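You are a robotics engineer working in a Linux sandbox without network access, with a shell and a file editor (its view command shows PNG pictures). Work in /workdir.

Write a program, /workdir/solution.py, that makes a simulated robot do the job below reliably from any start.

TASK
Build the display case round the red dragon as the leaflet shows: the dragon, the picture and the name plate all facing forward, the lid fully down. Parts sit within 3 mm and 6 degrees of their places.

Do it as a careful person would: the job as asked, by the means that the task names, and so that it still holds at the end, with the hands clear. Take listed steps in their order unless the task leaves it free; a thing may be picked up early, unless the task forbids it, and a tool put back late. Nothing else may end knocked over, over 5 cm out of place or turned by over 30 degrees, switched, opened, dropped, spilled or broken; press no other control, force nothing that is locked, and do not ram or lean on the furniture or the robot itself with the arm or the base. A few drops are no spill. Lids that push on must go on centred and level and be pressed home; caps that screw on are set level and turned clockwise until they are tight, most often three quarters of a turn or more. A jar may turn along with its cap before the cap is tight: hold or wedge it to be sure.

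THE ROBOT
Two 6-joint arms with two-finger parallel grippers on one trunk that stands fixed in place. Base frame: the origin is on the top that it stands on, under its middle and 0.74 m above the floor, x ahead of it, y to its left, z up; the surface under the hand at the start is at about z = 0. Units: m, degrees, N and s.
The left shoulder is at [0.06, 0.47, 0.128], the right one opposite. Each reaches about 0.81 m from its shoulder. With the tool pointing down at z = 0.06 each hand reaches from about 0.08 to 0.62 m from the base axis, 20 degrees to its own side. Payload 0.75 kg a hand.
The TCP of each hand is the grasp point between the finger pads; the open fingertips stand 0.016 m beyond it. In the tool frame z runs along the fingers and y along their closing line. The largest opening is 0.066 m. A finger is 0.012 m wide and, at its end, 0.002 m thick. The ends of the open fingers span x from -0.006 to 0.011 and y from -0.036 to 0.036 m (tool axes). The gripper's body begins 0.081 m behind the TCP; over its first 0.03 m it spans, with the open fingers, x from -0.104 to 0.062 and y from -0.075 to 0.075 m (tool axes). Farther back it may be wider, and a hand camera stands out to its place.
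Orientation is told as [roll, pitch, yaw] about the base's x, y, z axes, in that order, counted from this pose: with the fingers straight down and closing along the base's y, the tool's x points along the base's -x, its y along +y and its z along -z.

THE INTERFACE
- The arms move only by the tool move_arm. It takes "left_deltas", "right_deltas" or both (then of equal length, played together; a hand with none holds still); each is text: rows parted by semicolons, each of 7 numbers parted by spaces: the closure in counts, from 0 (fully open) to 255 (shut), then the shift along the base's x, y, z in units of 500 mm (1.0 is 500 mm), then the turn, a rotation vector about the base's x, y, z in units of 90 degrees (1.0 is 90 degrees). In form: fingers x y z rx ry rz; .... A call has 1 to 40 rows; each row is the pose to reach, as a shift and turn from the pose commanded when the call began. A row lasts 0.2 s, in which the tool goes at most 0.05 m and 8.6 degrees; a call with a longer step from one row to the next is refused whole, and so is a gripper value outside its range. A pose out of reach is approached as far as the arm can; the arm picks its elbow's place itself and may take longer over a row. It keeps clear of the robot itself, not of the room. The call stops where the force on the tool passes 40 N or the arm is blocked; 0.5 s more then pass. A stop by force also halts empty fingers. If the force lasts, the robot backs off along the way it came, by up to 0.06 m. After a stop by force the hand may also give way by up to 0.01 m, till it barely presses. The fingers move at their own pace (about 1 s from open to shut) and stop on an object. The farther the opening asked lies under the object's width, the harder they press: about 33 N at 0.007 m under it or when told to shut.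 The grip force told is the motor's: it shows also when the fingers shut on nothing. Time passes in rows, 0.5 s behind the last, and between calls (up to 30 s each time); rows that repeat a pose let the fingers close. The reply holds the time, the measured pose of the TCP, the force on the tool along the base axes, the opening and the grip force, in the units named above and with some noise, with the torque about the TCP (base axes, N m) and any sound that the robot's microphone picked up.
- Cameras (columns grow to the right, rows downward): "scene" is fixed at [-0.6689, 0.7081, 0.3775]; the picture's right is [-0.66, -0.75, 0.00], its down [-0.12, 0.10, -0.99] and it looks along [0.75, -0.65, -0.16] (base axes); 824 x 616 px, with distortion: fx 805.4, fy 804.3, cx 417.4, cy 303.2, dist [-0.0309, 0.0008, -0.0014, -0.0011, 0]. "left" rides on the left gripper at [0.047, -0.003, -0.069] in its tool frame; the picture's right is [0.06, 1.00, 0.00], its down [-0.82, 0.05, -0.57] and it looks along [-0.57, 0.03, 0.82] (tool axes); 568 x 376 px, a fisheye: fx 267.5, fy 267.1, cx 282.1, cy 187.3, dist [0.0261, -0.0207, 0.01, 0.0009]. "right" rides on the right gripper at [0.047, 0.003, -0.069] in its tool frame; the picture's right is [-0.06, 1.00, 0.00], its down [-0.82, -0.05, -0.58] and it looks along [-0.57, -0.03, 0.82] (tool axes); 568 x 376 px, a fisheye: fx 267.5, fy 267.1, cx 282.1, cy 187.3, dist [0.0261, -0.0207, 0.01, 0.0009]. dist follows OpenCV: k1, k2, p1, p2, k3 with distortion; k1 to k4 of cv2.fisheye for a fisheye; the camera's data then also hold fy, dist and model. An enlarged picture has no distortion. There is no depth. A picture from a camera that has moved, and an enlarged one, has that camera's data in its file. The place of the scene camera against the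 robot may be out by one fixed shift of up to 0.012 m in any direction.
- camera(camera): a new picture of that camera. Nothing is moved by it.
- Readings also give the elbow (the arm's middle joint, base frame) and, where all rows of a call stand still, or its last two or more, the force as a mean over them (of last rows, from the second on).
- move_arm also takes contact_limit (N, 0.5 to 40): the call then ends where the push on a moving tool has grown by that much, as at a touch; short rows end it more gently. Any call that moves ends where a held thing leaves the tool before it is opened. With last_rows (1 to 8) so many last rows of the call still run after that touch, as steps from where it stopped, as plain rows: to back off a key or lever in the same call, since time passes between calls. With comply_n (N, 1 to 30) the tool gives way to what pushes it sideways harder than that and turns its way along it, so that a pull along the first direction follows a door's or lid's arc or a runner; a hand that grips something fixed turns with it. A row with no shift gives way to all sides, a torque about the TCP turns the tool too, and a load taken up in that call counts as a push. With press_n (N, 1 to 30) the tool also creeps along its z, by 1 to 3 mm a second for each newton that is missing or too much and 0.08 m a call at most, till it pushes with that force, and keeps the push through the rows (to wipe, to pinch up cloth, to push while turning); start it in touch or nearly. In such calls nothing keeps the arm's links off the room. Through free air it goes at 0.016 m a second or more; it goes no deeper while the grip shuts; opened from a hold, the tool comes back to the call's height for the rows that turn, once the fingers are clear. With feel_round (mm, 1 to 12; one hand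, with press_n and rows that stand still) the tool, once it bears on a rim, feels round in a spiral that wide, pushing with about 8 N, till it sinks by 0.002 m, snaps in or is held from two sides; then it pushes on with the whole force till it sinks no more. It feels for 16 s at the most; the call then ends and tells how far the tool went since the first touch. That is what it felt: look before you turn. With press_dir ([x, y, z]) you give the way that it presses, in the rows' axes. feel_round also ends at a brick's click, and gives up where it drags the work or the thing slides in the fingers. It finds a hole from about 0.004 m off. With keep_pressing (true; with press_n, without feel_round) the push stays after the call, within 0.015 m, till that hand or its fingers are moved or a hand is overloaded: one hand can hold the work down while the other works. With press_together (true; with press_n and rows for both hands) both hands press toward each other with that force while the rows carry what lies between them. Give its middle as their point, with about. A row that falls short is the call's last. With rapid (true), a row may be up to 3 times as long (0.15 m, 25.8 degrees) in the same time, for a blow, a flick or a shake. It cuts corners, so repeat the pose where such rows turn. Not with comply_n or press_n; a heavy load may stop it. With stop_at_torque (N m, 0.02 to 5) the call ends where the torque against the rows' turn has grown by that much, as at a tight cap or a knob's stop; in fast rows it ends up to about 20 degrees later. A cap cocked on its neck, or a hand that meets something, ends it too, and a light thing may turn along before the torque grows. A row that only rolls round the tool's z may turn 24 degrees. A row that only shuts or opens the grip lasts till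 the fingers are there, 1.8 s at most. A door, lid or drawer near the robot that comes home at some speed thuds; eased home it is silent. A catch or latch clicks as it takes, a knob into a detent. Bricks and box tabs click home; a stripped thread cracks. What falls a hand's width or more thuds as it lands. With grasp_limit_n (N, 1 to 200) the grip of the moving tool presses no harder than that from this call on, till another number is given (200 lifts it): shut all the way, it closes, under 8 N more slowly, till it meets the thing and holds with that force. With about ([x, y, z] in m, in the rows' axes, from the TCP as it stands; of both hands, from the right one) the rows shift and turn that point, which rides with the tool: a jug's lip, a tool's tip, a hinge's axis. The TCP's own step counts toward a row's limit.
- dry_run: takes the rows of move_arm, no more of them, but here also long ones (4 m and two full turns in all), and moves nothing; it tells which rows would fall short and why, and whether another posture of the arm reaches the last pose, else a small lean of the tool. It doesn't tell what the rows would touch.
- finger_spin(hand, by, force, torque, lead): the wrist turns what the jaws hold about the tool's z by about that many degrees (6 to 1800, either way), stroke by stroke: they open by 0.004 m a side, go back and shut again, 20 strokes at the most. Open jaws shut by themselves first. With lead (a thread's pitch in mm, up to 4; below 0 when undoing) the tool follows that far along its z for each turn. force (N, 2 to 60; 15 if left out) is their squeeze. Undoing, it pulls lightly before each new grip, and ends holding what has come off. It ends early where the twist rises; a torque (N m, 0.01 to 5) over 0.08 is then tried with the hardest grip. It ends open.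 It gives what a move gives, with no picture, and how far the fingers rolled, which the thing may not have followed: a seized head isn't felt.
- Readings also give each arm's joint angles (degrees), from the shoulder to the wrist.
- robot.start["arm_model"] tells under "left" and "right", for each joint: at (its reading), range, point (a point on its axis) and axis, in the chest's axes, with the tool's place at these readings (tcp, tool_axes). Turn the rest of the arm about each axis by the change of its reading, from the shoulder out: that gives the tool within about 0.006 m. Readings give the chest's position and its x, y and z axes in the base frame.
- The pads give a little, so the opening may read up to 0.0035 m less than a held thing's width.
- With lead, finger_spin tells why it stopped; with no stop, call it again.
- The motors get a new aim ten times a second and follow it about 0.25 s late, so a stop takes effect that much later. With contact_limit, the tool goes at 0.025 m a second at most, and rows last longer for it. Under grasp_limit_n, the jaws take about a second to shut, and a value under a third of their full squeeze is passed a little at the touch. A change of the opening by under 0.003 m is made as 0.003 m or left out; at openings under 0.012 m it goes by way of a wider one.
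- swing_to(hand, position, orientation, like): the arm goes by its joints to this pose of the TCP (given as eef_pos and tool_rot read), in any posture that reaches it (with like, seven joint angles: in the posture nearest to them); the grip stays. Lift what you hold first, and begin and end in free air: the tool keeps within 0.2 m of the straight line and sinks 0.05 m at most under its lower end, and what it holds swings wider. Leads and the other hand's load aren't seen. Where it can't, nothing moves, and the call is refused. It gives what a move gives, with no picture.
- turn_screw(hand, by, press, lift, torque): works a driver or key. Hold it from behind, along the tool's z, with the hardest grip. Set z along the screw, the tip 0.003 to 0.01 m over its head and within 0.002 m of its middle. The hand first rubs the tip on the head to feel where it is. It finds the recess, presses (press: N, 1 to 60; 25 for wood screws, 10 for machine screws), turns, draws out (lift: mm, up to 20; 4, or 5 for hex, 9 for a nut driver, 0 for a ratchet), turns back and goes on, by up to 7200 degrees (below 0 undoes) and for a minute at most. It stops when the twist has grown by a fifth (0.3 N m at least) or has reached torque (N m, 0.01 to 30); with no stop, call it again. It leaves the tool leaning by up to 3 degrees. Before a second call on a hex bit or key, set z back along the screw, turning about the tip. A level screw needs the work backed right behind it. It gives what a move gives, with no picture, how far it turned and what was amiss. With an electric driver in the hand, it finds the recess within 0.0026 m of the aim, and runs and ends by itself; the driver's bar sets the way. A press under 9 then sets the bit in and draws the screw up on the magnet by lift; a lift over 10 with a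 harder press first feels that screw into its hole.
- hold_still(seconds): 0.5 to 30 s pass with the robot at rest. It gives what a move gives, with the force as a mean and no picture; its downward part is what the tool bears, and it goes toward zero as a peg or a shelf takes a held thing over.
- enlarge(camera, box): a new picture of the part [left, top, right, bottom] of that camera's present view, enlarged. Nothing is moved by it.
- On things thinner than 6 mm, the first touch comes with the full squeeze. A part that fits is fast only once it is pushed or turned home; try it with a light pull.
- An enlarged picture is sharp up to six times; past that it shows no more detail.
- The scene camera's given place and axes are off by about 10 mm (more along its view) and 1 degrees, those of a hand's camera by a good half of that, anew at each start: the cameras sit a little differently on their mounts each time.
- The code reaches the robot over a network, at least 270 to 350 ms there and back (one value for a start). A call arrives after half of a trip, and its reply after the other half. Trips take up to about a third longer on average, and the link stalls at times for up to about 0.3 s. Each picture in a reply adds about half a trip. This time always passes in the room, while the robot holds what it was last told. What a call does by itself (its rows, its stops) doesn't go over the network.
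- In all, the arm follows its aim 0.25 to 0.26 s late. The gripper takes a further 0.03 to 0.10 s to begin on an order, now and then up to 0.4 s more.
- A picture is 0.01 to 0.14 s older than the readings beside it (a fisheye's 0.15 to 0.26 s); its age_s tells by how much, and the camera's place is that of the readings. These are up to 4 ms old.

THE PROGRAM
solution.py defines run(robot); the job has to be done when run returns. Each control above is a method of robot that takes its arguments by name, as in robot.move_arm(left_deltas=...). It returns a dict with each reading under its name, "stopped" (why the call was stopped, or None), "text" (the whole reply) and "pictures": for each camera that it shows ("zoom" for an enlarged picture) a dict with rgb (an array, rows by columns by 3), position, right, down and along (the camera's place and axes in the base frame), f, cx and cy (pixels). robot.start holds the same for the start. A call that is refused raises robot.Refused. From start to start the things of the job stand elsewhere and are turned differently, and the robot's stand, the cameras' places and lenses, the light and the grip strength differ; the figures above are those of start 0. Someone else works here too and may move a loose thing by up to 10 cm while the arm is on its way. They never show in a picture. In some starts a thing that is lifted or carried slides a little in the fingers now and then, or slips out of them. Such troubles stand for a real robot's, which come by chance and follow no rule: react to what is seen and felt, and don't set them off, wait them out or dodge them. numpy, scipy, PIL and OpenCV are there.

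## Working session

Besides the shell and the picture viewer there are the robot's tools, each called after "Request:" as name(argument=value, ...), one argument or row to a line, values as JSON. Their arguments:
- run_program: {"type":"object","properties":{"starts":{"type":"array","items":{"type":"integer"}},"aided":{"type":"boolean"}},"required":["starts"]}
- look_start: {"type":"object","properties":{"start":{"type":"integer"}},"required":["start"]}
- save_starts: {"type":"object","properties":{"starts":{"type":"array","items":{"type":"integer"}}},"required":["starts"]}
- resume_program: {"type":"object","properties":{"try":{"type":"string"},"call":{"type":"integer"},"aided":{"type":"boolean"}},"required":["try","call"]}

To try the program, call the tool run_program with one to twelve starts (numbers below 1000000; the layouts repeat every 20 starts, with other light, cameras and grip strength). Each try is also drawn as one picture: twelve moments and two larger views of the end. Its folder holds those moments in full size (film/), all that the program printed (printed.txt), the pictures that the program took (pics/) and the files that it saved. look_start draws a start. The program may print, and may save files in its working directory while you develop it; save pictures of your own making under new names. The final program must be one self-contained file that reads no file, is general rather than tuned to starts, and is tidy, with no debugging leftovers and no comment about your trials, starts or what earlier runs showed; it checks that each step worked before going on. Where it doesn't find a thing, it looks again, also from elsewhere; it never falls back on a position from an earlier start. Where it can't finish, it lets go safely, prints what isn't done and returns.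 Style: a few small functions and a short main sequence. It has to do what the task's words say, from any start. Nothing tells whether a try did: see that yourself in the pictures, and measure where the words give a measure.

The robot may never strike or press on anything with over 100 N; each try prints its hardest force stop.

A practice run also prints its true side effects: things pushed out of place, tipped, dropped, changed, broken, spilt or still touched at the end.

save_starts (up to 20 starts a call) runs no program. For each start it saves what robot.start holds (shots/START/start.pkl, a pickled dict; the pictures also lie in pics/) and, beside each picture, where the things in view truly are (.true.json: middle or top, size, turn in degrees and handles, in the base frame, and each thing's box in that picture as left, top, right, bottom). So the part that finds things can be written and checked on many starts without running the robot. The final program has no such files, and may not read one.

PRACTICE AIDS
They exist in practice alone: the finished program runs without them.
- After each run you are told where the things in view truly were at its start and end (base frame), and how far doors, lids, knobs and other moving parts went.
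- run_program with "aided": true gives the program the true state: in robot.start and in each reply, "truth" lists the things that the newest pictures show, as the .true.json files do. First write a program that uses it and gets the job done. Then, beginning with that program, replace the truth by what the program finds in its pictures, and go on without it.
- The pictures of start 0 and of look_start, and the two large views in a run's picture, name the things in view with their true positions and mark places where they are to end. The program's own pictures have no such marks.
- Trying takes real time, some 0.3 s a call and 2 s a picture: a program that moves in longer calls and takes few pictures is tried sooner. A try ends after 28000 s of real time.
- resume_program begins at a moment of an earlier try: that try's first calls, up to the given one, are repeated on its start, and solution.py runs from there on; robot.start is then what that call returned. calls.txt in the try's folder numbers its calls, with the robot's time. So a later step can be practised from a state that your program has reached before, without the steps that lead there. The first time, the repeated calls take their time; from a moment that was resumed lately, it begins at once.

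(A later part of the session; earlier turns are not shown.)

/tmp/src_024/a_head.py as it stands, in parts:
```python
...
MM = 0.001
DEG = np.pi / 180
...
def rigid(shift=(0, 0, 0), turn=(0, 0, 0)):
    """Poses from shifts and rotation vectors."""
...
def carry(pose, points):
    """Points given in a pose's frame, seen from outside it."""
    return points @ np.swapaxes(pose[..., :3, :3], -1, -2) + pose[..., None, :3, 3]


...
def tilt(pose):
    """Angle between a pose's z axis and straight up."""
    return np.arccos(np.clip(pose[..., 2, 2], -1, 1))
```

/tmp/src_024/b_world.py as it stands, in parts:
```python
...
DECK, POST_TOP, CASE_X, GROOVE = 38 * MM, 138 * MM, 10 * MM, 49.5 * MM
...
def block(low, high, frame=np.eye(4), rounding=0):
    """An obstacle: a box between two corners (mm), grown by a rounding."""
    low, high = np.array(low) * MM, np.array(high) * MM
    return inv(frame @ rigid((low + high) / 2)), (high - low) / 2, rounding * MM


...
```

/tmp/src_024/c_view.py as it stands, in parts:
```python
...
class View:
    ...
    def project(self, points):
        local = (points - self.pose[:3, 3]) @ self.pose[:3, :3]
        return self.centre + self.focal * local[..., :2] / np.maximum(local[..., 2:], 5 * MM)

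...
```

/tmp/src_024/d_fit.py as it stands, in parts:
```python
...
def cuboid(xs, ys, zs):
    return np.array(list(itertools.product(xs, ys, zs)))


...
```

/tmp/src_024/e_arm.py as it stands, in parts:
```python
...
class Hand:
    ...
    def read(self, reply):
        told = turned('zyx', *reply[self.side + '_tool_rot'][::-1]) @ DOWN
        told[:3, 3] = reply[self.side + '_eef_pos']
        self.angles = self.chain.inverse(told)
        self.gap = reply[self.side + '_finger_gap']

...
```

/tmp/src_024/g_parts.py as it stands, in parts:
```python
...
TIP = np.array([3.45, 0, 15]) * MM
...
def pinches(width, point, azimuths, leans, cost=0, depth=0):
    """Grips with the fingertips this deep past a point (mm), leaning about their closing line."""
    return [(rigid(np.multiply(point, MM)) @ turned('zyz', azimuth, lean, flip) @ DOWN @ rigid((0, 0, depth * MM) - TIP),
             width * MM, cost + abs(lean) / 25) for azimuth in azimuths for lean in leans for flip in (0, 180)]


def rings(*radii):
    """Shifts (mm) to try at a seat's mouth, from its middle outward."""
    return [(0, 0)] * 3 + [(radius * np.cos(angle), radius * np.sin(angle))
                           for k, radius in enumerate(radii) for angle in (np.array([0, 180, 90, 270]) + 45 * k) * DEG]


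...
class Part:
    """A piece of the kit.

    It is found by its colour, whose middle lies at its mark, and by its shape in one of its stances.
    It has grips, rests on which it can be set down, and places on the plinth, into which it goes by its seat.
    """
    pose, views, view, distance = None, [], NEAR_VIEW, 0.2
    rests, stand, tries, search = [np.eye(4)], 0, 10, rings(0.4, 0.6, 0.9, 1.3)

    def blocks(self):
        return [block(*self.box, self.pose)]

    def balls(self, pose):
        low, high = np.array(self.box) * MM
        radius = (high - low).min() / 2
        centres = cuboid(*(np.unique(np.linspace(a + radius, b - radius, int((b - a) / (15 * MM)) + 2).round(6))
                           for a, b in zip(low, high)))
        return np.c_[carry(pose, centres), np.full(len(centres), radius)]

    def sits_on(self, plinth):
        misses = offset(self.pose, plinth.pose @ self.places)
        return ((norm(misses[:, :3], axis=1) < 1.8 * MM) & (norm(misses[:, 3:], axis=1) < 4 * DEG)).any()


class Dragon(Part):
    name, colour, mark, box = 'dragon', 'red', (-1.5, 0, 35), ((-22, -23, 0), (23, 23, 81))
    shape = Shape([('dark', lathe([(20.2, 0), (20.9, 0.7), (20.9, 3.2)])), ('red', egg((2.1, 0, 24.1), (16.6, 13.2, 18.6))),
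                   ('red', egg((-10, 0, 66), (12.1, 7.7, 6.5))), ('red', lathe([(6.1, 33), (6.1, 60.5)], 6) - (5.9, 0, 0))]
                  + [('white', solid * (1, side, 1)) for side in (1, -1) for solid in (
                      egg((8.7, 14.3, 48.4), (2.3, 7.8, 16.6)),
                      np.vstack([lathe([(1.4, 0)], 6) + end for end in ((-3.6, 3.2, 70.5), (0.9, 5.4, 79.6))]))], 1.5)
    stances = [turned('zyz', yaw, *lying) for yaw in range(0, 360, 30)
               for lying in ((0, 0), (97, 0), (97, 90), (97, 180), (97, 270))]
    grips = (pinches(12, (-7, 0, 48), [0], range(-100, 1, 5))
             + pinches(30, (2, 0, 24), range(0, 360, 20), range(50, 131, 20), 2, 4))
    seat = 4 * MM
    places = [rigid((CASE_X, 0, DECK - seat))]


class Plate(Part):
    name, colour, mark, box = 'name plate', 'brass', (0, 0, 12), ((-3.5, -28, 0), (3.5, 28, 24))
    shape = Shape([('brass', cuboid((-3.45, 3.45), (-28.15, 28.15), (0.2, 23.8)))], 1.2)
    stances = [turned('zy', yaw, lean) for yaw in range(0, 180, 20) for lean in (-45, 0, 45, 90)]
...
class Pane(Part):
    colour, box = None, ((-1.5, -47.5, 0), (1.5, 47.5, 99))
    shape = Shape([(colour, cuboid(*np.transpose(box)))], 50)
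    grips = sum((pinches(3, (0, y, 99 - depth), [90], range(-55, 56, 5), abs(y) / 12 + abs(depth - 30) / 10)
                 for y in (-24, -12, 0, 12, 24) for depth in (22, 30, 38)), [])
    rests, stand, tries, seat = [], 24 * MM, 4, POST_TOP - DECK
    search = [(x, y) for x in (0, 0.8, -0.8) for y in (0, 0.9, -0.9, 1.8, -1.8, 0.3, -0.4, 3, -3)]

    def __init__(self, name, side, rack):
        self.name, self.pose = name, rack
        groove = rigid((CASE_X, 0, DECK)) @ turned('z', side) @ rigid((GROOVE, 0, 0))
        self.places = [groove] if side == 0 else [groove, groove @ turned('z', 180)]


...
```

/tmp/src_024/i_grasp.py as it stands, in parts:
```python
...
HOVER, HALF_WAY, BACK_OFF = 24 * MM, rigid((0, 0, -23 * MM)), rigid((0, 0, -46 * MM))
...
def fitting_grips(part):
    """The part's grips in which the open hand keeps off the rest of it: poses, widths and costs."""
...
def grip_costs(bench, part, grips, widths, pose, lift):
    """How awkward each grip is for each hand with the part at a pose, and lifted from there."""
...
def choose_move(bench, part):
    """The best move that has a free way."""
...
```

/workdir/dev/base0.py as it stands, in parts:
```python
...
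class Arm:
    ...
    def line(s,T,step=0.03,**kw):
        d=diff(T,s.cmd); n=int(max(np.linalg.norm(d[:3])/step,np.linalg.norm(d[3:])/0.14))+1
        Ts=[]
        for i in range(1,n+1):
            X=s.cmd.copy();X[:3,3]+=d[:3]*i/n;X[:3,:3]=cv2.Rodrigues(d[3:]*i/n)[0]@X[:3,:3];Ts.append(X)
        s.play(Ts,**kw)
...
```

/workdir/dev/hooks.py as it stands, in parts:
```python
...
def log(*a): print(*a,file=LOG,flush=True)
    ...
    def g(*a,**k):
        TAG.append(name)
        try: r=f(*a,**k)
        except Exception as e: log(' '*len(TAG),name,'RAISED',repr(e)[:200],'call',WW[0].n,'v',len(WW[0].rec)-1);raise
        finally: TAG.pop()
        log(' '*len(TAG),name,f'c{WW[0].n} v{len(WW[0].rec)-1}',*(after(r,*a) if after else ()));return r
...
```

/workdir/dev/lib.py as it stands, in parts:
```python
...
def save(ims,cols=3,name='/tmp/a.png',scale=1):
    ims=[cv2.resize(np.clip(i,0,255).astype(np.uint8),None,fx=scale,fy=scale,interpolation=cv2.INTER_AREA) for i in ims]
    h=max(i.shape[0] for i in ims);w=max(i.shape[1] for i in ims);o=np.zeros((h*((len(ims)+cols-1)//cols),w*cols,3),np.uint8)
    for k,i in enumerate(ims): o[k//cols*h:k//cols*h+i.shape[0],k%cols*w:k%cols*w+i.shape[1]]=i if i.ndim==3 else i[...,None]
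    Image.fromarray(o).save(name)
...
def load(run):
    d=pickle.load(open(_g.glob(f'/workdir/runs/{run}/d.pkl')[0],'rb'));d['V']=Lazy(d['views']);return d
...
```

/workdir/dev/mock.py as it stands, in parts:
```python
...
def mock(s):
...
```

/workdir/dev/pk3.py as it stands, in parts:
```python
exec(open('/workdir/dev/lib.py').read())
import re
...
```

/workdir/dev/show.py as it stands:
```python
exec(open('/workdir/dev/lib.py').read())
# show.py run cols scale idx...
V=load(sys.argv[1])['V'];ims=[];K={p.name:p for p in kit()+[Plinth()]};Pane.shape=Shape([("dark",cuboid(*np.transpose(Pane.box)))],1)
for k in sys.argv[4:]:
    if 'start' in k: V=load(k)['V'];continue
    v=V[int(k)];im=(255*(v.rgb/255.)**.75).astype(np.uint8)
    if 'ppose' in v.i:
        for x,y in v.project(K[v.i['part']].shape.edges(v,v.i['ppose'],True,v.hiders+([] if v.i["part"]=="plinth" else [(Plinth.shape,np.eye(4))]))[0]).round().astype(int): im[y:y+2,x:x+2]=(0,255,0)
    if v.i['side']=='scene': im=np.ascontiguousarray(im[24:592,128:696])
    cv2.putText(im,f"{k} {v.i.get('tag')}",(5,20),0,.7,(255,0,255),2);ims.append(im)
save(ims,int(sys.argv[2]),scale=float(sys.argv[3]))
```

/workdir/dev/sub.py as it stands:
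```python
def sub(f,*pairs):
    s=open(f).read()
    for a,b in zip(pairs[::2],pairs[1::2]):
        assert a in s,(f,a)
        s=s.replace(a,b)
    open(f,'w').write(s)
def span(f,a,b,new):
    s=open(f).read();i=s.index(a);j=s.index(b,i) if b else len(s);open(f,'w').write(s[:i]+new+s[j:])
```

```bash
cd /workdir && rm -f /tmp/a.png; python3 dev/show.py 025_start4 3 0.75 68 69 70 024_start4 57 58 59; ls runs/025_start4/film; sed -n 192,201p runs/025_start4/calls.txt
```

```text
00_0s.png
01_32s.png
02_53s.png
03_82s.png
04_107s.png
05_142s.png
06_166s.png
07_214s.png
08_268s.png
09_338s.png
10_407s.png
11_494s.png
192 320.6 s move_arm
193 322.8 s move_arm
194 323.2 s enlarge
195 327.6 s move_arm
196 327.9 s enlarge
197 330.1 s move_arm
198 331.1 s move_arm
199 333.4 s move_arm
200 334.5 s move_arm
201 335.9 s move_arm
```

View /tmp/a.png

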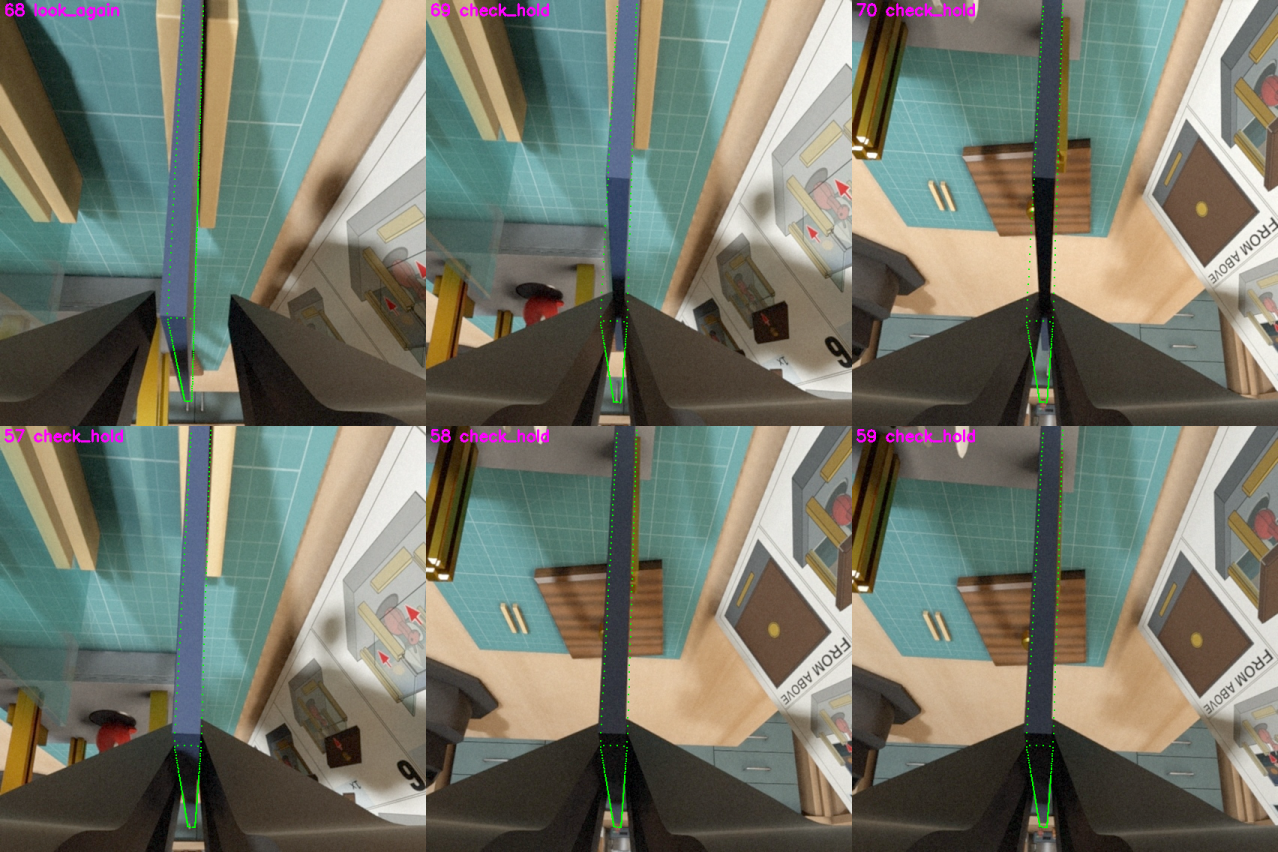

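```bash
cd /workdir && cat > dev/slides.py <<'E'
import re,glob,sys,numpy as np
for f in sorted(glob.glob(f'/workdir/runs/{sys.argv[1]}*/log.txt'),key=lambda f:(int(f.split('start')[1].split('/')[0])%20,f)):
    out=[];name=None
    for l in open(f):
        m=re.search(r'choose_move c\d+ v\d+ (.*) (left|right) \[(.*?)\]',l)
        if m: name=m[1];last=np.array(m[3].split()[:3],float);k=0;first=True;continue
        m=re.search(r'check_hold.*tip \[(.*?)\]',l)
        if m and name in('dragon','name plate','lid'):
            t=np.array(m[1].split(),float);d=np.linalg.norm(t-last)
            if d>(3.5 if k==0 else 2.5): out.append(f'{name[:4]}#{k}:{d:.0f}')
            last=t;k+=1
        m=re.search(r'lower .*@([\d.]+)$',l)
        if m and name not in('dragon','name plate','lid'):
            h=float(m[1])
            if 3.5<h<24: out.append(f'{name[:5]}:{h:.0f}')
        if 'left the tool' in l and l.split()[0] in('pick','put'): out.append(name[:4]+'-OUT')
    print(f.split('/')[-2],*out)
E
python3 dev/slides.py '02'
```

```text
025_start0 name#1:3 backd:7 front:8 front:14 front:14 front:14 front:15 front:14 front:14 front:14 front:19 front:17 front:19 front:19 front:18 front:19 front:17 front:18 front:18 front:19 front:17 front:19 front:19 front:18 front:19 front:17 front:18 front:18 front:20 front:17
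020_start1
025_start1 name#0:5
025_start2
022_start3 left :20 lid#1:4
025_start3 backd:12 right:6 lid-OUT lid-OUT
020_start4
024_start4
025_start4 name-OUT back-OUT
020_start5 lid-OUT lid#1:3
022_start5 backd:4 front:4
025_start5 front:4 lid#2:5
022_start6
023_start6
022_start7
025_start7
022_start8 name#0:5 name#7:3 name#22:5 name#1:3
023_start8 drag#0:5
025_start9
022_start10 name-OUT name#1:5 backd:12
023_start10 name#1:3 left :8 left :7 left :10 left :7
024_start10 drag#0:5 lid#3:7
024_start11 lid#1:4 lid#2:5 lid#3:4
025_start11 name-OUT name#1:5 name#1:5 backd:9 left :11 lid#1:3 lid#2:3
020_start12
021_start12
025_start12
022_start14 left :6
023_start15 left :10 lid#0:19 lid-OUT lid#1:3
022_start16 lid#2:4
023_start17
024_start17
023_start18
024_start18
023_start19
024_start19
```

```bash
cd /workdir && sh dev/lg 025_start0 | sed -n '105,200p' | grep -v settle | cut -c1-130 | head -70
```

```text
 lower c270 v66 -0.8,-0.3,-0.2@10.3 -0.8,-0.6,-0.1@4.2 -0.7,-0.7,-0.1@0.5 -0.8,-1.3,-0.1@0.3
 put c272 v66
 inspect c276 v68 plinth True [10 0 36] m0.52 [0.2 0.4 0 -0 -0 -0.3] 
 locate c276 v68 plinth [0.2 0.4 0 -0 -0 -0.3]
 choose_move c276 v68 front pane left [0 0 69 0 -0 -90] 0.003 [-39.3 0.4 38 0 0 179.7] 0.1
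 travel c277 v68 [-3 -0 0]
 L c278 v69 loc1 j0.6 m0.52 [-30 185 8 0 -1 0] 
 L c283 v70 loc1 j0.4 m0.52 [-30 185 8 0 -1 0] 
 L c286 v71 loc1 j0.2 m0.52 [-30 185 8 0 -1 0] 
 H c289 v72 loc1 j0.1 m0.52 at [-29.3 186.4 56.9 0.1 -1.2 0.1] tip [-0 -0.6 68.2] gap 1.8 
 pick c289 v72
 travel c290 v72 [2 2 4]
 H c291 v73 loc1 j1.0 m0.52 at [-36.8 0.7 166.4 0.8 0.3 179.8] tip [-0 -0.6 68.2] gap 1.8 
 H c297 v74 loc1 j0.2 m0.52 at [-38.8 1.2 160 0.1 -0 179.6] tip [-0 -0.6 68.2] gap 1.8 
 lower c309 v74 -0.1,0.9,-0.1@103.5 -0.1,1.5,-0.1@100.7 -0.1,0.9,-0.1@99.3 -0.3,0.3,-0.1@99.2
 H c311 v75 loc1 j0.1 m0.52 at [-39.1 0.1 149.9 0.6 0 179.6] tip [-0 -0.6 68.2] gap 1.8 
 lower c322 v75 -0.5,-0.2,-0.1@92.6 -0.3,0.0,-0.1@89.8 -0.4,-0.3,-0.2@86.6 -0.3,-0.2,-0.2@84.9
 enter c322 v75
 lower c329 v75 -0.5,-0.6,-0.2@62.6 -0.4,-0.7,-0.2@56.7 -0.4,-1.3,-0.2@56.4 -0.2,-1.9,-0.2@55.4
 put RAISED Failed('the front pane jams') call 330 v 75
 H c331 v76 loc1 j0.2 m0.52 at [-41.1 1.3 165.5 0.5 -0.1 179.7] tip [-0 -0.6 68.2] gap 1.8 
 travel c332 v76 [-2 0 0]
 H c333 v77 loc1 j0.4 m0.52 at [-31.4 185.2 55.7 -0.1 -1.2 -0.1] tip [-0 -0.6 68.2] gap 1.8 
 H c337 v78 loc1 j0.3 m0.52 at [-30.5 185.4 54.1 -0.1 -1 -0.1] tip [-0 -0.6 68.2] gap 1.8 
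 lower c352 v78 -0.6,-0.2,-0.0@14.6 -0.8,-0.7,-0.0@12.3 -0.4,-0.9,-0.0@10.4 -0.3,0.0,-0.1@7.9
 enter c352 v78
 lower c355 v78 -0.6,-0.5,-0.0@3.5 -0.5,-0.2,-0.0@1.4 -0.1,-1.8,-0.1@0.3
 put c357 v78
 inspect c361 v80 plinth True [10 0 36] m0.59 [0.3 0.6 0 -0 0 -0.1] 
 locate c361 v80 plinth [0.3 0.6 0 -0 0 -0.1]
 choose_move c361 v80 front pane left [0 0 69 0 -0 -90] 0.003 [-39.3 0.5 38 0 0 179.8] 0.1
 travel c362 v80 [-1 -3 4]
 L c363 v81 loc1 j0.5 m0.59 [-30 185 8 0 -1 0] 
 L c368 v82 loc1 j0.5 m0.59 [-30 185 8 0 -1 0] 
 L c371 v83 loc1 j0.3 m0.59 [-30 185 8 0 -1 0] 
 H c374 v84 loc1 j0.4 m0.59 at [-29.8 186 57 -0 -1.1 -0.1] tip [-0 -0.8 68.4] gap 1.8 
 pick c374 v84
 travel c375 v84 [2 3 2]
 H c376 v85 loc1 j0.8 m0.59 at [-37.1 1.8 164.7 0.8 0.1 179.9] tip [-0 -0.8 68.4] gap 1.8 
 H c382 v86 loc1 j0.6 m0.59 at [-39.2 0.1 159.1 0.2 0.1 179.7] tip [-0 -0.8 68.4] gap 1.8 
 lower c394 v86 -0.3,-0.1,-0.2@103.9 -0.4,0.6,-0.2@102.1 -0.3,0.1,-0.2@100.0 -0.2,0.0,-0.2@100.3
 H c396 v87 loc1 j0.2 m0.59 at [-39.3 -0.6 151.2 0.6 0 179.8] tip [-0 -0.8 68.4] gap 1.8 
 lower c403 v87 -1.0,-0.6,-0.1@104.0 -0.9,-0.4,-0.1@101.3 -0.6,-0.7,-0.1@99.9 -0.7,-1.2,-0.2@99.5
 H c405 v88 loc1 j0.3 m0.59 at [-39.2 1.3 151.5 -0.3 -0.1 179.9] tip [-0 -0.8 68.4] gap 1.8 
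 lower c413 v88 -0.7,1.1,0.1@106.2 -0.6,1.0,0.1@103.6 -0.8,0.8,0.1@102.4 -0.7,0.7,0.0@102.7
 H c415 v89 loc1 j0.2 m0.59 at [-39.8 -1.3 153.6 1.1 -0 179.8] tip [-0 -0.8 68.4] gap 1.8 
 lower c431 v89 -0.4,-2.0,-0.3@92.8 -0.3,-2.1,-0.3@90.0 -0.3,-2.1,-0.2@87.5 -0.5,-2.0,-0.3@85.0
 enter c431 v89
 lower c435 v89 -0.7,-2.4,-0.3@79.9 -0.7,-2.6,-0.3@74.6 -0.6,-2.8,-0.3@72.2 -0.4,-3.6,-0.3@72.1
 put RAISED Failed('the front pane jams') call 436 v 89
 H c437 v90 loc1 j0.3 m0.59 at [-40.7 1.6 165.9 0.4 -0.1 179.7] tip [-0 -0.8 68.4] gap 1.8 
 travel c438 v90 [-1 -0 1]
 H c439 v91 loc1 j0.9 m0.59 at [-31.3 184.1 56.1 -0.3 -1.1 0.2] tip [-0 -0.8 68.4] gap 1.8 
 H c443 v92 loc1 j0.3 m0.59 at [-30.4 184.8 54.2 -0.1 -1 -0.4] tip [-0 -0.8 68.4] gap 1.8 
 lower c459 v92 -0.5,0.4,-0.1@17.5 -0.6,0.5,-0.1@14.7 -0.6,0.5,-0.1@14.0 -0.3,-0.6,-0.1@13.7
 H c461 v93 loc1 j0.2 m0.59 at [-29.8 186.3 45.1 0.4 -1.2 -0.2] tip [-0 -0.8 68.4] gap 1.8 
 lower c472 v93 -0.5,2.1,0.3@16.8 -0.5,2.0,0.3@14.6 -0.3,1.9,0.2@14.5 0.5,1.6,0.2@14.4
 H c474 v94 loc1 j0.3 m0.59 at [-30.8 185.4 44 -0.5 -1.1 0.1] tip [-0 -0.8 68.4] gap 1.8 
 lower c491 v94 -0.3,-0.5,0.1@16.3 -0.1,-0.8,0.1@13.8 0.3,-1.0,0.1@13.6 0.7,-1.3,-0.0@13.5
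 H c493 v95 loc1 j0.2 m0.59 at [-28.6 187.3 46.7 1.2 -1.1 0.3] tip [-0 -0.8 68.4] gap 1.8 
 lower c504 v95 -0.5,2.3,0.3@17.1 -0.2,2.5,0.3@15.0 0.3,2.3,0.3@14.9 0.6,1.8,0.3@14.6
 H c506 v96 loc1 j0.4 m0.59 at [-30.3 183.1 44.7 -1.1 -1.2 -0 ] tip [-0 -0.8 68.4] gap 1.8 
 lower c521 v96 -0.4,-1.4,-0.0@16.5 -0.8,-1.2,0.1@14.3 -0.5,-1.8,0.1@13.8 0.1,-2.6,0.1@13.5
 H c523 v97 loc1 j0.6 m0.59 at [-29.8 185.1 44.1 -0.1 -0.9 0.1] tip [-0 -0.8 68.4] gap 1.8 
 lower c535 v97 -0.2,0.6,0.0@19.3 -0.1,0.5,0.0@16.4 -0.1,0.2,0.0@14.6 0.5,0.0,-0.1@14.4
 H c537 v98 loc1 j0.2 m0.59 at [-30.5 185.2 44.8 -0.1 -1.1 -0.2] tip [-0 -0.8 68.4] gap 1.8 
 lower c548 v98 -0.4,0.2,-0.2@16.8 -0.5,0.6,-0.2@14.4 0.2,0.3,-0.2@14.4 1.1,0.1,-0.2@14.1
 H c550 v99 loc1 j0.3 m0.59 at [-29.7 188.7 44.6 1.5 -1.1 0 ] tip [-0 -0.8 68.4] gap 1.8 
 lower c561 v99 -0.4,3.6,0.1@22.4 -0.4,2.7,0.1@19.9 0.2,3.3,0.1@19.5 0.7,2.9,0.0@19.4
 H c563 v100 loc1 j1.0 m0.59 at [-30.6 182.3 44.4 -1.7 -1 -0.1] tip [-0 -0.8 68.4] gap 1.8 
```

```bash
cd /workdir && rm -f /tmp/a.png; cat > /tmp/s.py <<'E'
exec(open('/workdir/dev/lib.py').read())
V=load(sys.argv[1])['V'];ims=[]
for k in sys.argv[2:]:
    if 'start' in k: V=load(k)['V'];continue
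    v=V[int(k)];im=np.ascontiguousarray((255*(v.rgb/255.)**.75).astype(np.uint8)[:,180:360])
    c=v.project(carry(v.i['ppose'],cuboid([0],[-47.5,47.5],[0,99])*MM))
    for (x,y),col in zip(c,[(255,0,0),(0,255,0)]*2): cv2.line(im,(0,int(y)),(25,int(y)),col,1)
    cv2.putText(im,k,(5,20),0,.7,(255,0,255),2);ims.append(im)
save(ims,8)
E
python3 /tmp/s.py 025_start0 72 74 75 76 84 87 88 89 90 91 92 93 97 99 105 115
```

```text
(no output)
```

View /tmp/a.png

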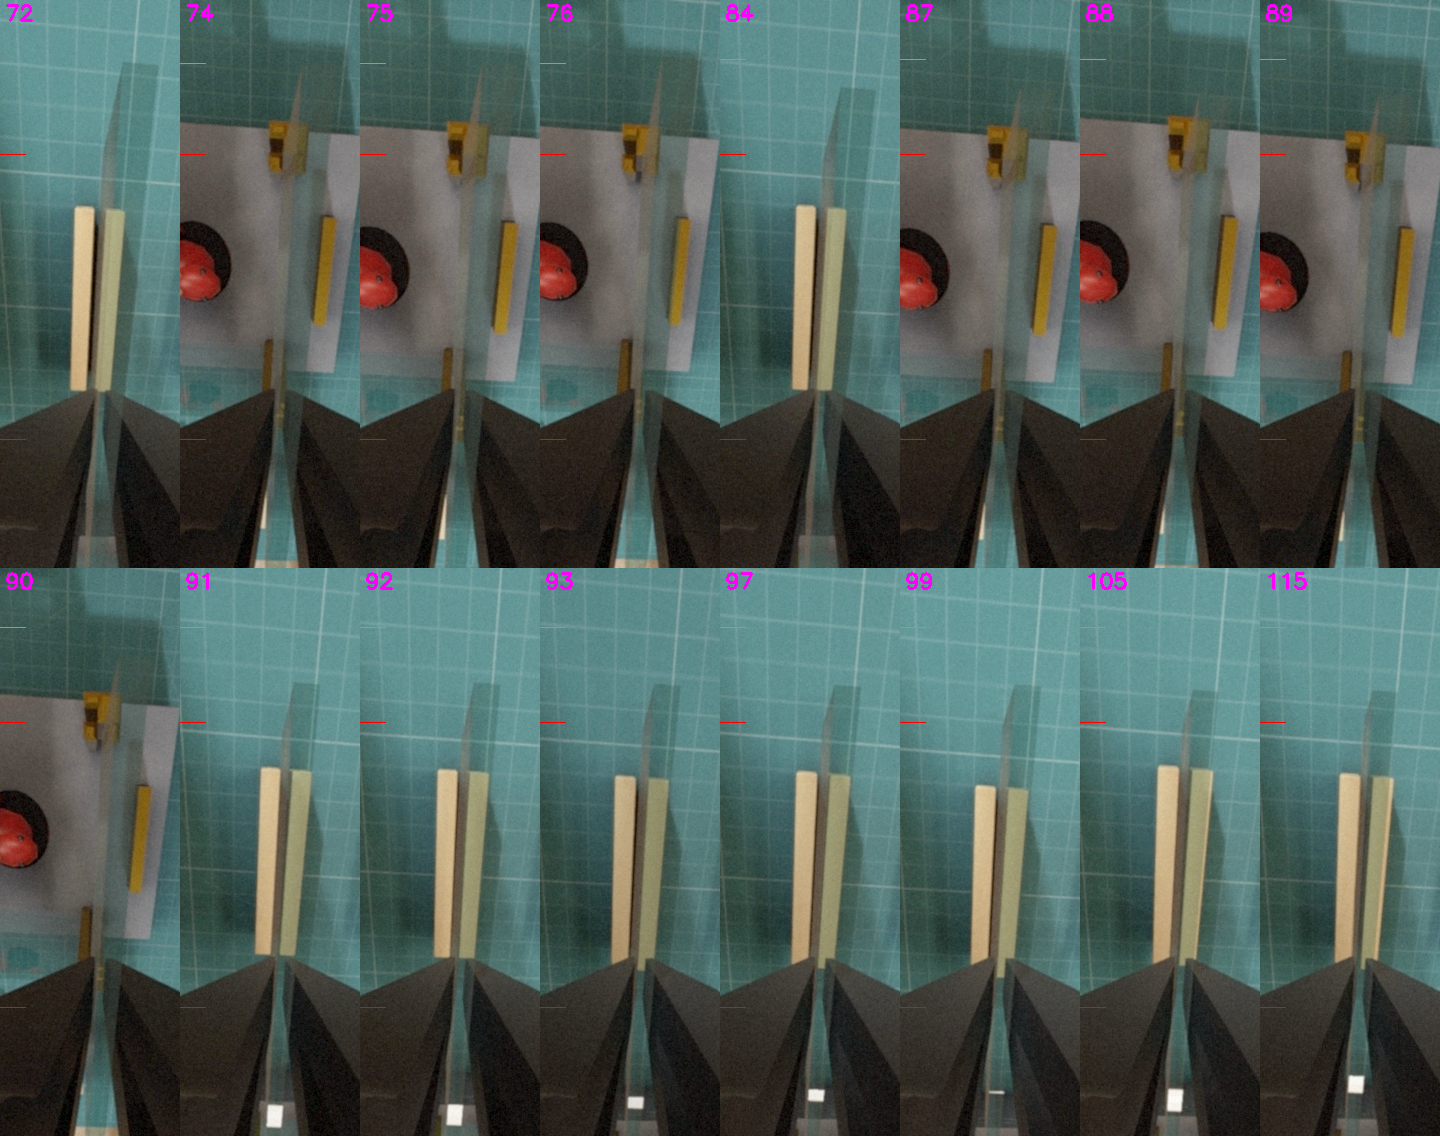

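```bash
cd /workdir
cat dev/mock.py; grep -n "HOVER" src/*.py; grep -h "choose_move.*\(pane\|backdrop\)" runs/02[45]*/log.txt | sed 's/  */ /g; s/\. / /g; s/c[0-9]* v[0-9]*//; s/0.003.*//' | sort | uniq -c | sort -k3,4 -k1nr | cut -c1-90
```

```text
exec(open('/workdir/dev/lib.py').read())
import json
class R: pass
def mock(s):
    r=R();r.start=pickle.load(open(f'/workdir/shots/{s}/start.pkl','rb'))
    T=json.load(open(f'/workdir/shots/{s}/pics/000_scene.true.json'))['things']
    B=np.array([t for t in T if t['name']=='work board'][0]['centre'])*[1,1,0]
    b=Bench(r,Plinth(),kit())
    for h in b.hands: h.model.base=rigid(-B)
    for p,n,nm,cen in ((b.parts[0],'figurine','dragon figurine',40.5),(b.parts[1],'plate','name plate',12),(b.parts[-1],'lid','case lid',16.5)):
        t=[t for t in T if t['name']==nm][0];p.pose=rigid(t['centre']-B)@turned('z',t['yaw']+90)@rigid((0,0,-cen*MM))
        if t['tilt']>5:
            try: Q=pickle.load(open(f'/tmp/P_{n}_{s}.pkl','rb'))
            except Exception: continue
            if n=='plate':
                S=[Q@rigid((0,0,.012))@turned('zx',a,c)@rigid((0,0,-.012)) for a in (0,180) for c in (0,180)]
                Q=max(S,key=lambda q:q[:3,1]@p.pose[:3,1]-abs(tilt(q)/DEG-t['tilt'])/30)
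            p.pose=Q
    return b
if __name__=='__main__':
  for s in map(int,sys.argv[1:]):
    b=mock(s);o=[f'{s}:']
    for p in b.parts:
        for k in range(4):
            t0=time.time()
            try: h,g,w,goal,seat=choose_move(b,p)
            except Failed as e: o.append(p.name[:2]+' FAIL');p.pose=p.places[0];break
            o.append(f"{p.name[:2]}:{h.side[0]}w{w/MM:.0f}l{180-tilt(g)/DEG:.0f}"+('' if seat else f'->{(goal[:2,3]/MM).round()}')+(f' {time.time()-t0:.0f}s' if time.time()-t0>2 else ''))
            p.pose=goal
            if seat: break
    print(*o,flush=True)
src/i_grasp.py:3:HOVER, HALF_WAY, BACK_OFF = 24 * MM, rigid((0, 0, -23 * MM)), rigid((0, 0, -46 * MM))
src/i_grasp.py:49:    here = grip_costs(bench, part, grips, widths, part.pose, part.stand + HOVER) + effort
src/i_grasp.py:51:    costs = [grip_costs(bench, part, grips, widths, goal, part.seat + HOVER) for goal in poses]
src/i_grasp.py:54:        costs += [grip_costs(bench, part, grips, widths, pose, HOVER) for pose in poses[len(costs):]]
src/i_grasp.py:68:        start = hand.model.angles(raised(part.pose @ grip, part.stand + HOVER))
src/i_grasp.py:70:        if free_way(bench, hand, start, raised(goal @ grip, seat + HOVER), balls, part) is not None:
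src/j_handle.py:47:    hand.slide(raised(hand.aimed, part.stand + HOVER))
src/j_handle.py:98:            top = min(max(height, seat) + 9 * MM, seat + HOVER)
src/j_handle.py:105:    travel(bench, hand, above(hand, goal, seat + HOVER)[0])
src/j_handle.py:108:        hand.settle(*above(hand, goal, seat + HOVER - 4 * MM), 2)
src/j_handle.py:113:        if lower(hand, goal, 0.3 * MM, 6 * MM if seat > HOVER else 3.5 * MM) > HOVER:
src/j_handle.py:116:        hand.slide(above(hand, goal, seat + HOVER)[0])
      5  choose_move  backdrop left [ 0 0 77 0 -40 -90.] 
      3  choose_move  backdrop left [ 0 0 69 -0 10 90.] 
      2  choose_move  backdrop left [ 0 0 69 0 -10 -90.] 
      2  choose_move  backdrop left [ 0 0 69 0 -15 -90.] 
      2  choose_move  backdrop left [ 0 0 69 0 -30 -90.] 
      2  choose_move  backdrop left [ 0 0 77 0 25 90.] 
      1  choose_move  backdrop left [ 0 0 69 0 -0 -90.] 
      1  choose_move  backdrop left [ 0 0 77 -0 -35 -90.] 
      1  choose_move  backdrop left [ 0 0 77 0 -0 90.] 
      1  choose_move  backdrop left [ 0 0 77 0 -10 -90.] 
      1  choose_move  backdrop left [ 0 0 77 0 -15 -90.] 
      1  choose_move  backdrop left [ 0 0 77 0 -20 -90.] 
      1  choose_move  backdrop right [ 0 0 77 -0 -30 90.] 
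      7  choose_move  front pane left [ 0 0 69 0 -0 -90.] 
      5  choose_move  front pane left [ 0 0 69 0 -0 90.] 
      1  choose_move  front pane left [ 0 0 69 -0 10 90.] 
      1  choose_move  front pane left [ 0 0 69 0 -15 -90.] 
      1  choose_move  front pane left [ 0 0 69 0 -5 90.] 
      1  choose_move  front pane right [ 0 0 69 -0 10 -90.] 
      7  choose_move  left pane left [ 0 0 69 0 -0 90.] 
      3  choose_move  left pane left [ 0 0 69 0 -0 -90.] 
      1  choose_move  left pane left [ 0 0 69 0 -10 -90.] 
      1  choose_move  left pane left [ 0 0 69 0 -15 90.] 
      1  choose_move  left pane left [ 0 0 77 0 -0 -90.] 
      1  choose_move  left pane right [ 0 0 69 0 -20 90.] 
      5  choose_move  right pane right [ 0 0 77 -0 -30 90.] 
      2  choose_move  right pane left [ 0 0 69 0 -25 -90.] 
      1  choose_move  right pane left [ 0 0 69 0 -0 -90.] 
      1  choose_move  right pane left [ 0 0 77 -0 -35 -90.] 
      1  choose_move  right pane left [ 0 0 77 0 15 90.] 
      1  choose_move  right pane left [ 0 0 77 0 25 90.] 
      1  choose_move  right pane right [ 0 0 69 0 -10 90.] 
      1  choose_move  right pane right [ 0 0 69 0 -20 90.] 
      1  choose_move  right pane right [ 0 0 77 0 -35 90.] 
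```

```bash
cd /workdir && cat > /tmp/e.py <<'E'
exec(open('/workdir/dev/sub.py').read())
sub('src/g_parts.py','''    grips = sum((pinches(3, (0, y, 99 - depth), [90], range(-55, 56, 5), abs(y) / 12 + abs(depth - 30) / 10)
                 for y in (-24, -12, 0, 12, 24) for depth in (22, 30, 38)), [])
    rests, stand, tries, seat = [], 24 * MM, 4, POST_TOP - DECK
''','''    grips = sum((pinches(3, (0, y, 99 - depth), [90], range(-55, 56, 5), abs(y) / 12 + ((46 - depth) / 9) ** 2)
                 for y in (-24, -12, 0, 12, 24) for depth in (22, 30, 38, 46)), [])
    rests, stand, tries, seat, hover = [], 24 * MM, 4, POST_TOP - DECK, 38 * MM
''','''    rests, stand, tries, search = [np.eye(4)], 0, 10, rings(0.4, 0.6, 0.9, 1.3)
''','''    rests, stand, hover, tries, search = [np.eye(4)], 0, 24 * MM, 10, rings(0.4, 0.6, 0.9, 1.3)
''','''        low, high = np.array(self.box) * MM
        radius''','''        low, high = np.array(self.box) * MM
        low[2] -= self.hover - Part.hover
        radius''')
sub('src/i_grasp.py','HOVER, HALF_WAY, BACK_OFF = 24 * MM, rigid','HALF_WAY, BACK_OFF = rigid','HOVER','part.hover')
E
python3 /tmp/e.py; cat > /tmp/m2.py <<'E'
exec(open('/workdir/dev/mock.py').read().split("if __name__")[0])
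for s in map(int,sys.argv[1:]):
    b=mock(s);o=[f'{s}:',(-b.hands[0].model.base[:2,3]/MM).round()]
    for p in b.parts[:2]: p.pose=p.places[0]
    for p in b.parts[2:6]:
        t0=time.time()
        try: h,g,w,goal,seat=choose_move(b,p)
        except Failed as e: o.append(p.name[:2]+' FAIL');p.pose=p.places[0];continue
        t=(g@rigid(TIP))[:3,3]/MM
        o.append(f"{p.name[:2]}:{h.side[0]} d{99-t[2]:.0f} y{t[1]:.0f} l{180-tilt(g)/DEG:.0f} {time.time()-t0:.0f}s |")
        p.pose=goal
    print(*o,flush=True)
E
(python3 /tmp/m2.py 0 1 2 3 4 5 6 7 8 9 > /tmp/o1 &  python3 /tmp/m2.py 10 11 12 13 14 15 16 17 18 19 > /tmp/o2; wait); cat /tmp/o1 /tmp/o2
```

```text
0: [240.  -5.] ba:l d30 y0 l15 1s | le:l d30 y0 l0 1s | fr:l d38 y0 l5 1s | ri:r d30 y0 l30 1s |
1: [290.  95.] ba:l d30 y0 l0 1s | le:l d30 y0 l0 1s | fr:l d38 y0 l0 1s | ri:l d38 y0 l0 1s |
2: [240. -55.] ba:l d30 y0 l25 0s | le:l d30 y0 l20 1s | fr:l d30 y0 l15 1s | ri:r d30 y0 l20 1s |
3: [340.  -5.] ba:l d30 y0 l30 1s | le:l d30 y0 l15 1s | fr:l d30 y0 l15 2s | ri:r d22 y12 l40 1s |
4: [340. -55.] ba:l d38 y0 l45 1s | le:l d30 y0 l35 1s | fr:l d30 y0 l25 1s | ri:r d30 y0 l25 1s |
5: [290.  45.] ba:l d30 y0 l10 1s | le:l d30 y0 l0 1s | fr:l d38 y0 l0 2s | ri:l d30 y0 l25 1s |
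6: [240.  45.] ba:l d38 y0 l0 1s | le:l d30 y0 l0 1s | fr:l d38 y0 l0 1s | ri:l d30 y0 l20 1s |
7: [ 290. -105.] ba:r d30 y0 l30 1s | le:r d30 y0 l20 1s | fr:r d30 y0 l15 1s | ri:r d30 y0 l10 1s |
8: [340.  -5.] ba:l d30 y0 l30 1s | le:l d30 y0 l15 1s | fr:l d30 y0 l15 1s | ri:r d22 y12 l40 1s |
9: [240.  -5.] ba:l d30 y0 l15 1s | le:l d30 y0 l0 1s | fr:l d38 y0 l5 1s | ri:r d30 y0 l30 1s |
10: [340.  45.] ba:l d30 y0 l20 1s | le:l d30 y0 l0 1s | fr:l d38 y0 l0 1s | ri:l d30 y0 l30 1s |
11: [240.  -5.] ba:l d30 y0 l15 1s | le:l d30 y0 l0 1s | fr:l d38 y0 l5 1s | ri:r d30 y0 l30 1s |
12: [290.  45.] ba:l d30 y0 l10 1s | le:l d30 y0 l0 1s | fr:l d38 y0 l0 1s | ri:l d30 y0 l25 1s |
13: [240.  -5.] ba:l d30 y0 l15 1s | le:l d30 y0 l0 1s | fr:l d38 y0 l5 1s | ri:r d30 y0 l30 1s |
14: [240.  -5.] ba:l d30 y0 l15 1s | le:l d30 y0 l0 1s | fr:l d38 y0 l5 1s | ri:r d30 y0 l30 1s |
15: [290.  95.] ba:l d30 y0 l0 1s | le:l d30 y0 l0 1s | fr:l d38 y0 l0 1s | ri:l d38 y0 l0 1s |
16: [290.  45.] ba:l d30 y0 l10 1s | le:l d30 y0 l0 1s | fr:l d38 y0 l0 1s | ri:l d30 y0 l25 1s |
17: [240.  45.] ba:l d38 y0 l0 1s | le:l d30 y0 l0 1s | fr:l d38 y0 l0 1s | ri:l d30 y0 l20 2s |
18: [240.  -5.] ba:l d30 y0 l15 1s | le:l d30 y0 l0 1s | fr:l d38 y0 l5 1s | ri:r d30 y0 l30 1s |
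19: [290.  45.] ba:l d30 y0 l10 1s | le:l d30 y0 l0 1s | fr:l d38 y0 l0 1s | ri:l d30 y0 l25 0s |
```

```bash
cd /workdir && cat > /tmp/e.py <<'E'
exec(open('/workdir/dev/sub.py').read())
sub('src/g_parts.py','''    places = [rigid((CASE_X, 0, DECK - seat))]

''','''    places = [rigid((CASE_X, 0, DECK - seat))]

    def blocks(self):
        return [block((-22, -23, 0), (23, 23, 68), self.pose), block((-15, -8, 68), (4, 8, 81), self.pose)]

''')
E
python3 /tmp/e.py; (python3 /tmp/m2.py 0 1 2 3 4 > /tmp/o1 &  python3 /tmp/m2.py 5 6 7 10 > /tmp/o2; wait); cat /tmp/o1 /tmp/o2
```

```text
0: [240.  -5.] ba:l d38 y0 l15 1s | le:l d38 y0 l0 1s | fr:l d46 y0 l0 1s | ri:r d30 y0 l30 1s |
1: [290.  95.] ba:l d38 y0 l0 1s | le:l d38 y0 l0 1s | fr:l d46 y0 l0 1s | ri:l d46 y0 l0 1s |
2: [240. -55.] ba:l d38 y0 l25 1s | le:l d38 y0 l15 2s | fr:l d46 y0 l15 1s | ri:r d38 y0 l20 1s |
3: [340.  -5.] ba:l d38 y0 l30 1s | le:l d38 y0 l15 1s | fr:l d46 y0 l15 1s | ri:r d38 y24 l45 0s |
4: [340. -55.] ba:l d46 y0 l40 0s | le:l d38 y0 l30 0s | fr:l d38 y-12 l30 0s | ri:r d38 y12 l30 0s |
5: [290.  45.] ba:l d38 y0 l10 0s | le:l d38 y0 l0 1s | fr:l d46 y0 l0 1s | ri:l d38 y0 l20 1s |
6: [240.  45.] ba:l d38 y0 l0 1s | le:l d38 y0 l0 1s | fr:l d46 y0 l0 2s | ri:l d38 y0 l15 2s |
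7: [ 290. -105.] ba:r d38 y12 l30 1s | le:r d38 y0 l20 1s | fr:r d46 y0 l10 1s | ri:r d38 y0 l10 1s |
10: [340.  45.] ba:l d38 y0 l20 1s | le:l d38 y0 l0 1s | fr:l d46 y0 l0 1s | ri:l d38 y-24 l35 1s |
```

```bash
cd /workdir && sed -i 's|abs(y) / 12 + ((46 - depth) / 9) \*\* 2)|(y / 11) ** 2 + ((46 - depth) / 8) ** 2)|' src/g_parts.py; (python3 /tmp/m2.py 0 1 2 3 4 > /tmp/o1 &  python3 /tmp/m2.py 5 6 7 10 > /tmp/o2; wait); cat /tmp/o1 /tmp/o2; cat > /tmp/m3.py <<'E'
exec(open('/workdir/dev/mock.py').read().split("if __name")[0])
for s in map(int,sys.argv[1:]):
    b=mock(s)
    for p in b.parts[:5]: p.pose=p.places[0]
    p=b.parts[5];grips,widths,effort=fitting_grips(p)
    here=grip_costs(b,p,grips,widths,p.pose,p.stand+p.hover);there=np.min([grip_costs(b,p,grips,widths,g,p.seat+p.hover) for g in p.places],0)
    t=(grips@rigid(TIP))[:,:3,3]/MM;print(s)
    for hh in (0,1):
      for d in (22,30,38,46):
        k=np.flatnonzero(abs(99-t[:,2]-d)<1);k=k[np.argmin((here+there+effort)[hh,k])]
        print(' ','lr'[hh],d,t[k,1].round(),round(180-tilt(grips[k])/DEG),here[hh,k].round(1),there[hh,k].round(1),effort[k].round(1),end=' |')
      print()
E
python3 /tmp/m3.py 0 3 10
```

```text
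0: [240.  -5.] ba:l d38 y0 l15 1s | le:l d46 y0 l0 1s | fr:l d46 y0 l0 0s | ri:r d30 y0 l30 1s |
1: [290.  95.] ba:l d46 y0 l0 0s | le:l d46 y0 l0 1s | fr:l d46 y0 l0 1s | ri:l d46 y0 l0 1s |
2: [240. -55.] ba:l d38 y0 l25 0s | le:l d46 y0 l15 1s | fr:l d46 y0 l15 1s | ri:r d38 y0 l20 1s |
3: [340.  -5.] ba:l d38 y0 l30 1s | le:l d46 y0 l10 1s | fr:l d46 y0 l15 1s | ri:r d38 y24 l45 1s |
4: [340. -55.] ba:l d46 y0 l40 0s | le:l d38 y0 l30 0s | fr:r d38 y0 l30 0s | ri:r d38 y12 l30 0s |
5: [290.  45.] ba:l d46 y0 l10 0s | le:l d46 y0 l0 1s | fr:l d46 y0 l0 1s | ri:l d38 y0 l20 1s |
6: [240.  45.] ba:l d46 y0 l0 0s | le:l d46 y0 l0 1s | fr:l d46 y0 l0 1s | ri:l d46 y0 l15 1s |
7: [ 290. -105.] ba:r d38 y12 l30 1s | le:r d38 y0 l20 1s | fr:r d46 y0 l10 1s | ri:r d46 y0 l10 1s |
10: [340.  45.] ba:l d38 y0 l20 1s | le:l d46 y0 l0 1s | fr:l d46 y0 l0 1s | ri:l d46 y-12 l30 1s |
0
  l 22 -24.0 50 0.3 3.2 15.8 |  l 30 -24.0 50 0.3 5.1 10.8 |  l 38 -24.0 45 0.9 5.5 7.6 |  l 46 -24.0 55 inf inf 7.0 |
  r 22 0.0 35 0.0 0.3 10.4 |  r 30 0.0 30 0.2 1.3 5.2 |  r 38 24.0 35 1.3 1.3 7.2 |  r 46 12.0 30 1.7 2.8 2.4 |
3
  l 22 -24.0 55 inf inf 16.0 |  l 30 -24.0 55 inf inf 11.0 |  l 38 -24.0 55 inf inf 8.0 |  l 46 -24.0 55 inf inf 7.0 |
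  r 22 12.0 40 0.5 0.5 11.8 |  r 30 24.0 40 1.0 2.9 10.4 |  r 38 24.0 40 0.5 3.8 7.4 |  r 46 -24.0 55 inf inf 7.0 |
10
  l 22 0.0 35 0.0 0.7 10.4 |  l 30 -12.0 35 0.0 1.3 6.6 |  l 38 -12.0 30 0.0 2.5 3.4 |  l 46 -12.0 30 0.0 3.4 2.4 |
  r 22 -24.0 55 4.8 inf 16.0 |  r 30 -24.0 55 5.1 inf 11.0 |  r 38 -24.0 55 inf inf 8.0 |  r 46 -24.0 55 inf inf 7.0 |
```

```bash
cd /workdir && cat dev/pecks.py; python3 dev/pecks.py 025; python3 dev/pecks.py 024; cat dev/pk2.py
```

```text
import sys,glob,re
# stat.py runprefix : pecks per insertion and troubles
for d in sorted(glob.glob(f'/workdir/runs/{sys.argv[1]}*'),key=lambda d:int(d.split('start')[1])):
    o=[];n=0
    for l in open(d+'/log.txt'):
        w=l.split()
        if w[0]=='choose_move': n=0;o.append(' '+w[3][:2]+('R' if ' right [' in l else 'L'))
        if w[0]=='lower': n+=1
        if w[0]=='enter': o.append(str(n))
        if 'RAISED' in l and w[0] in('pick','put','locate','choose_move'): o.append('!'+w[0]+w[-1])
        if w[0]=='REPLY': o.append('*')
    print(d.split('start')[1],''.join(o))
0  drR1 naR2 baL1 leL2 frL2!put754 frL4!put8932!put118 frL1 riR1 liR1
1  drL1 naR naR11 baL3 leL1 frL1 riL1 liL1
2  drR1 naR2 baL1 leL2 frL2 riR2 liR1
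3  drR6 naR1 baL4 leL3 frL2 riR1 liR!put105 liR!put111 liR1
4  drR4 naR!put47 naR1 baL0!put70 baL!pick75 baL!pick80 baL!pick85
5  drR1 naR1 baL1 leL1 frL1 riL1 liR1
7  drR1 naR2 baR3 leR1 frR5 riR2 liR1
9  drR3 naR naR1 baL2 leL1 frL1 riR1 liR!pick98 liR1
11  drR1 naL*!put40 naR!put53 naR naR naR naR naR1 baL2!put1264 baL1 leL1 frL2 riR1 liR2
12  drR4 naR2 baL1 leL1 frL2 riL1 liR1
4  drR3 naR2 baL1!put5929!put88 baL!pick93 baL!pick98 baL!pick103
10  drL1 naR1 baL1 leL9 frL1 riL2 liR2
11  drR5 naR naR naR1 baL1 leL2 frL1 riR1 liR1 liR2 liR1 liR5 liR1 liR1 liR1 liL3 liL2 liR4
17  drL1 naL1 baL2 leL1 frL1 riL3 liR1
18  drR!pick33 drR drR1 naR2 baL2 leL1 frL11 riR1 liR1
19  drR3 naR1 baL1 leL1 frL1 riL1 liR1
exec(open('/workdir/dev/lib.py').read())
import re
# pk2.py kind runprefix.. : per peck offset at contact (in part frame) and outcome
kind=sys.argv[1]
for pre in sys.argv[2:]:
  for d in sorted(_g.glob(f'/workdir/runs/{pre}*'),key=lambda d:int(d.split('start')[1])):
    L=open(d+'/log.txt').read().split('\n');o=[]
    for i,l in enumerate(L):
        w=l.split()
        if not w: continue
        if w[0]=='choose_move':
            name=w[3];n=0;P=[np.array(x.split(),float) for x in re.findall(r'\[([^\]]*)\]',l)];yaw=P[1][5]
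            cls={'dragon':Dragon,'name':Plate,'lid':Lid}.get(name,Pane);on=cls.__name__==kind and float(w[-1])>0
            if on: o.append('\n '+d.split('/')[-1]+' '+name[:2]+('R' if ' right [' in l else 'L')+f' yaw{yaw:.0f}')
        if w[0]=='enter': on=False
        if w[0]=='lower' and on and 'RAISED' not in l:
            S=np.array([[float(x) for x in re.split('[,@]',s)] for s in w[3:]]);sh=0;n+=1
            z=cls.seat/MM;k=np.argmin(abs(S[:,3]-z-.5));xy=turned('z',-yaw)[:2,:2]@S[k,:2]+sh
            o.append(f"({xy[0]:.1f},{xy[1]:.1f},{S[k,2]:.1f})"+('IN' if L[i+1].split()[0]=='enter' and 'RAISED' not in L[i+1] else f'x{S[-1,3]:.0f}'))
    print(*o,end='')
print()
```

```bash
cd /workdir && sed -n 325,331p runs/025_start0/calls.txt; cat > solution.py <<'E'
def run(robot):
    def show(r): print(r['left_eef_pos'],r['left_contact_force'],r['left_finger_gap'],r['left_grasp_force'],r['stopped'])
    show(robot.start)
    show(robot.move_arm(left_deltas='255 0 0 0 0 0 0',grasp_limit_n=5))
    for k in range(8): show(robot.move_arm(left_deltas='255 0 0 -0.012 0 0 0'))
E
```

```text
325 505.8 s move_arm
326 507.0 s move_arm
327 508.1 s move_arm
328 509.2 s move_arm
329 510.3 s move_arm
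330 513.5 s move_arm
331 514.0 s enlarge
```

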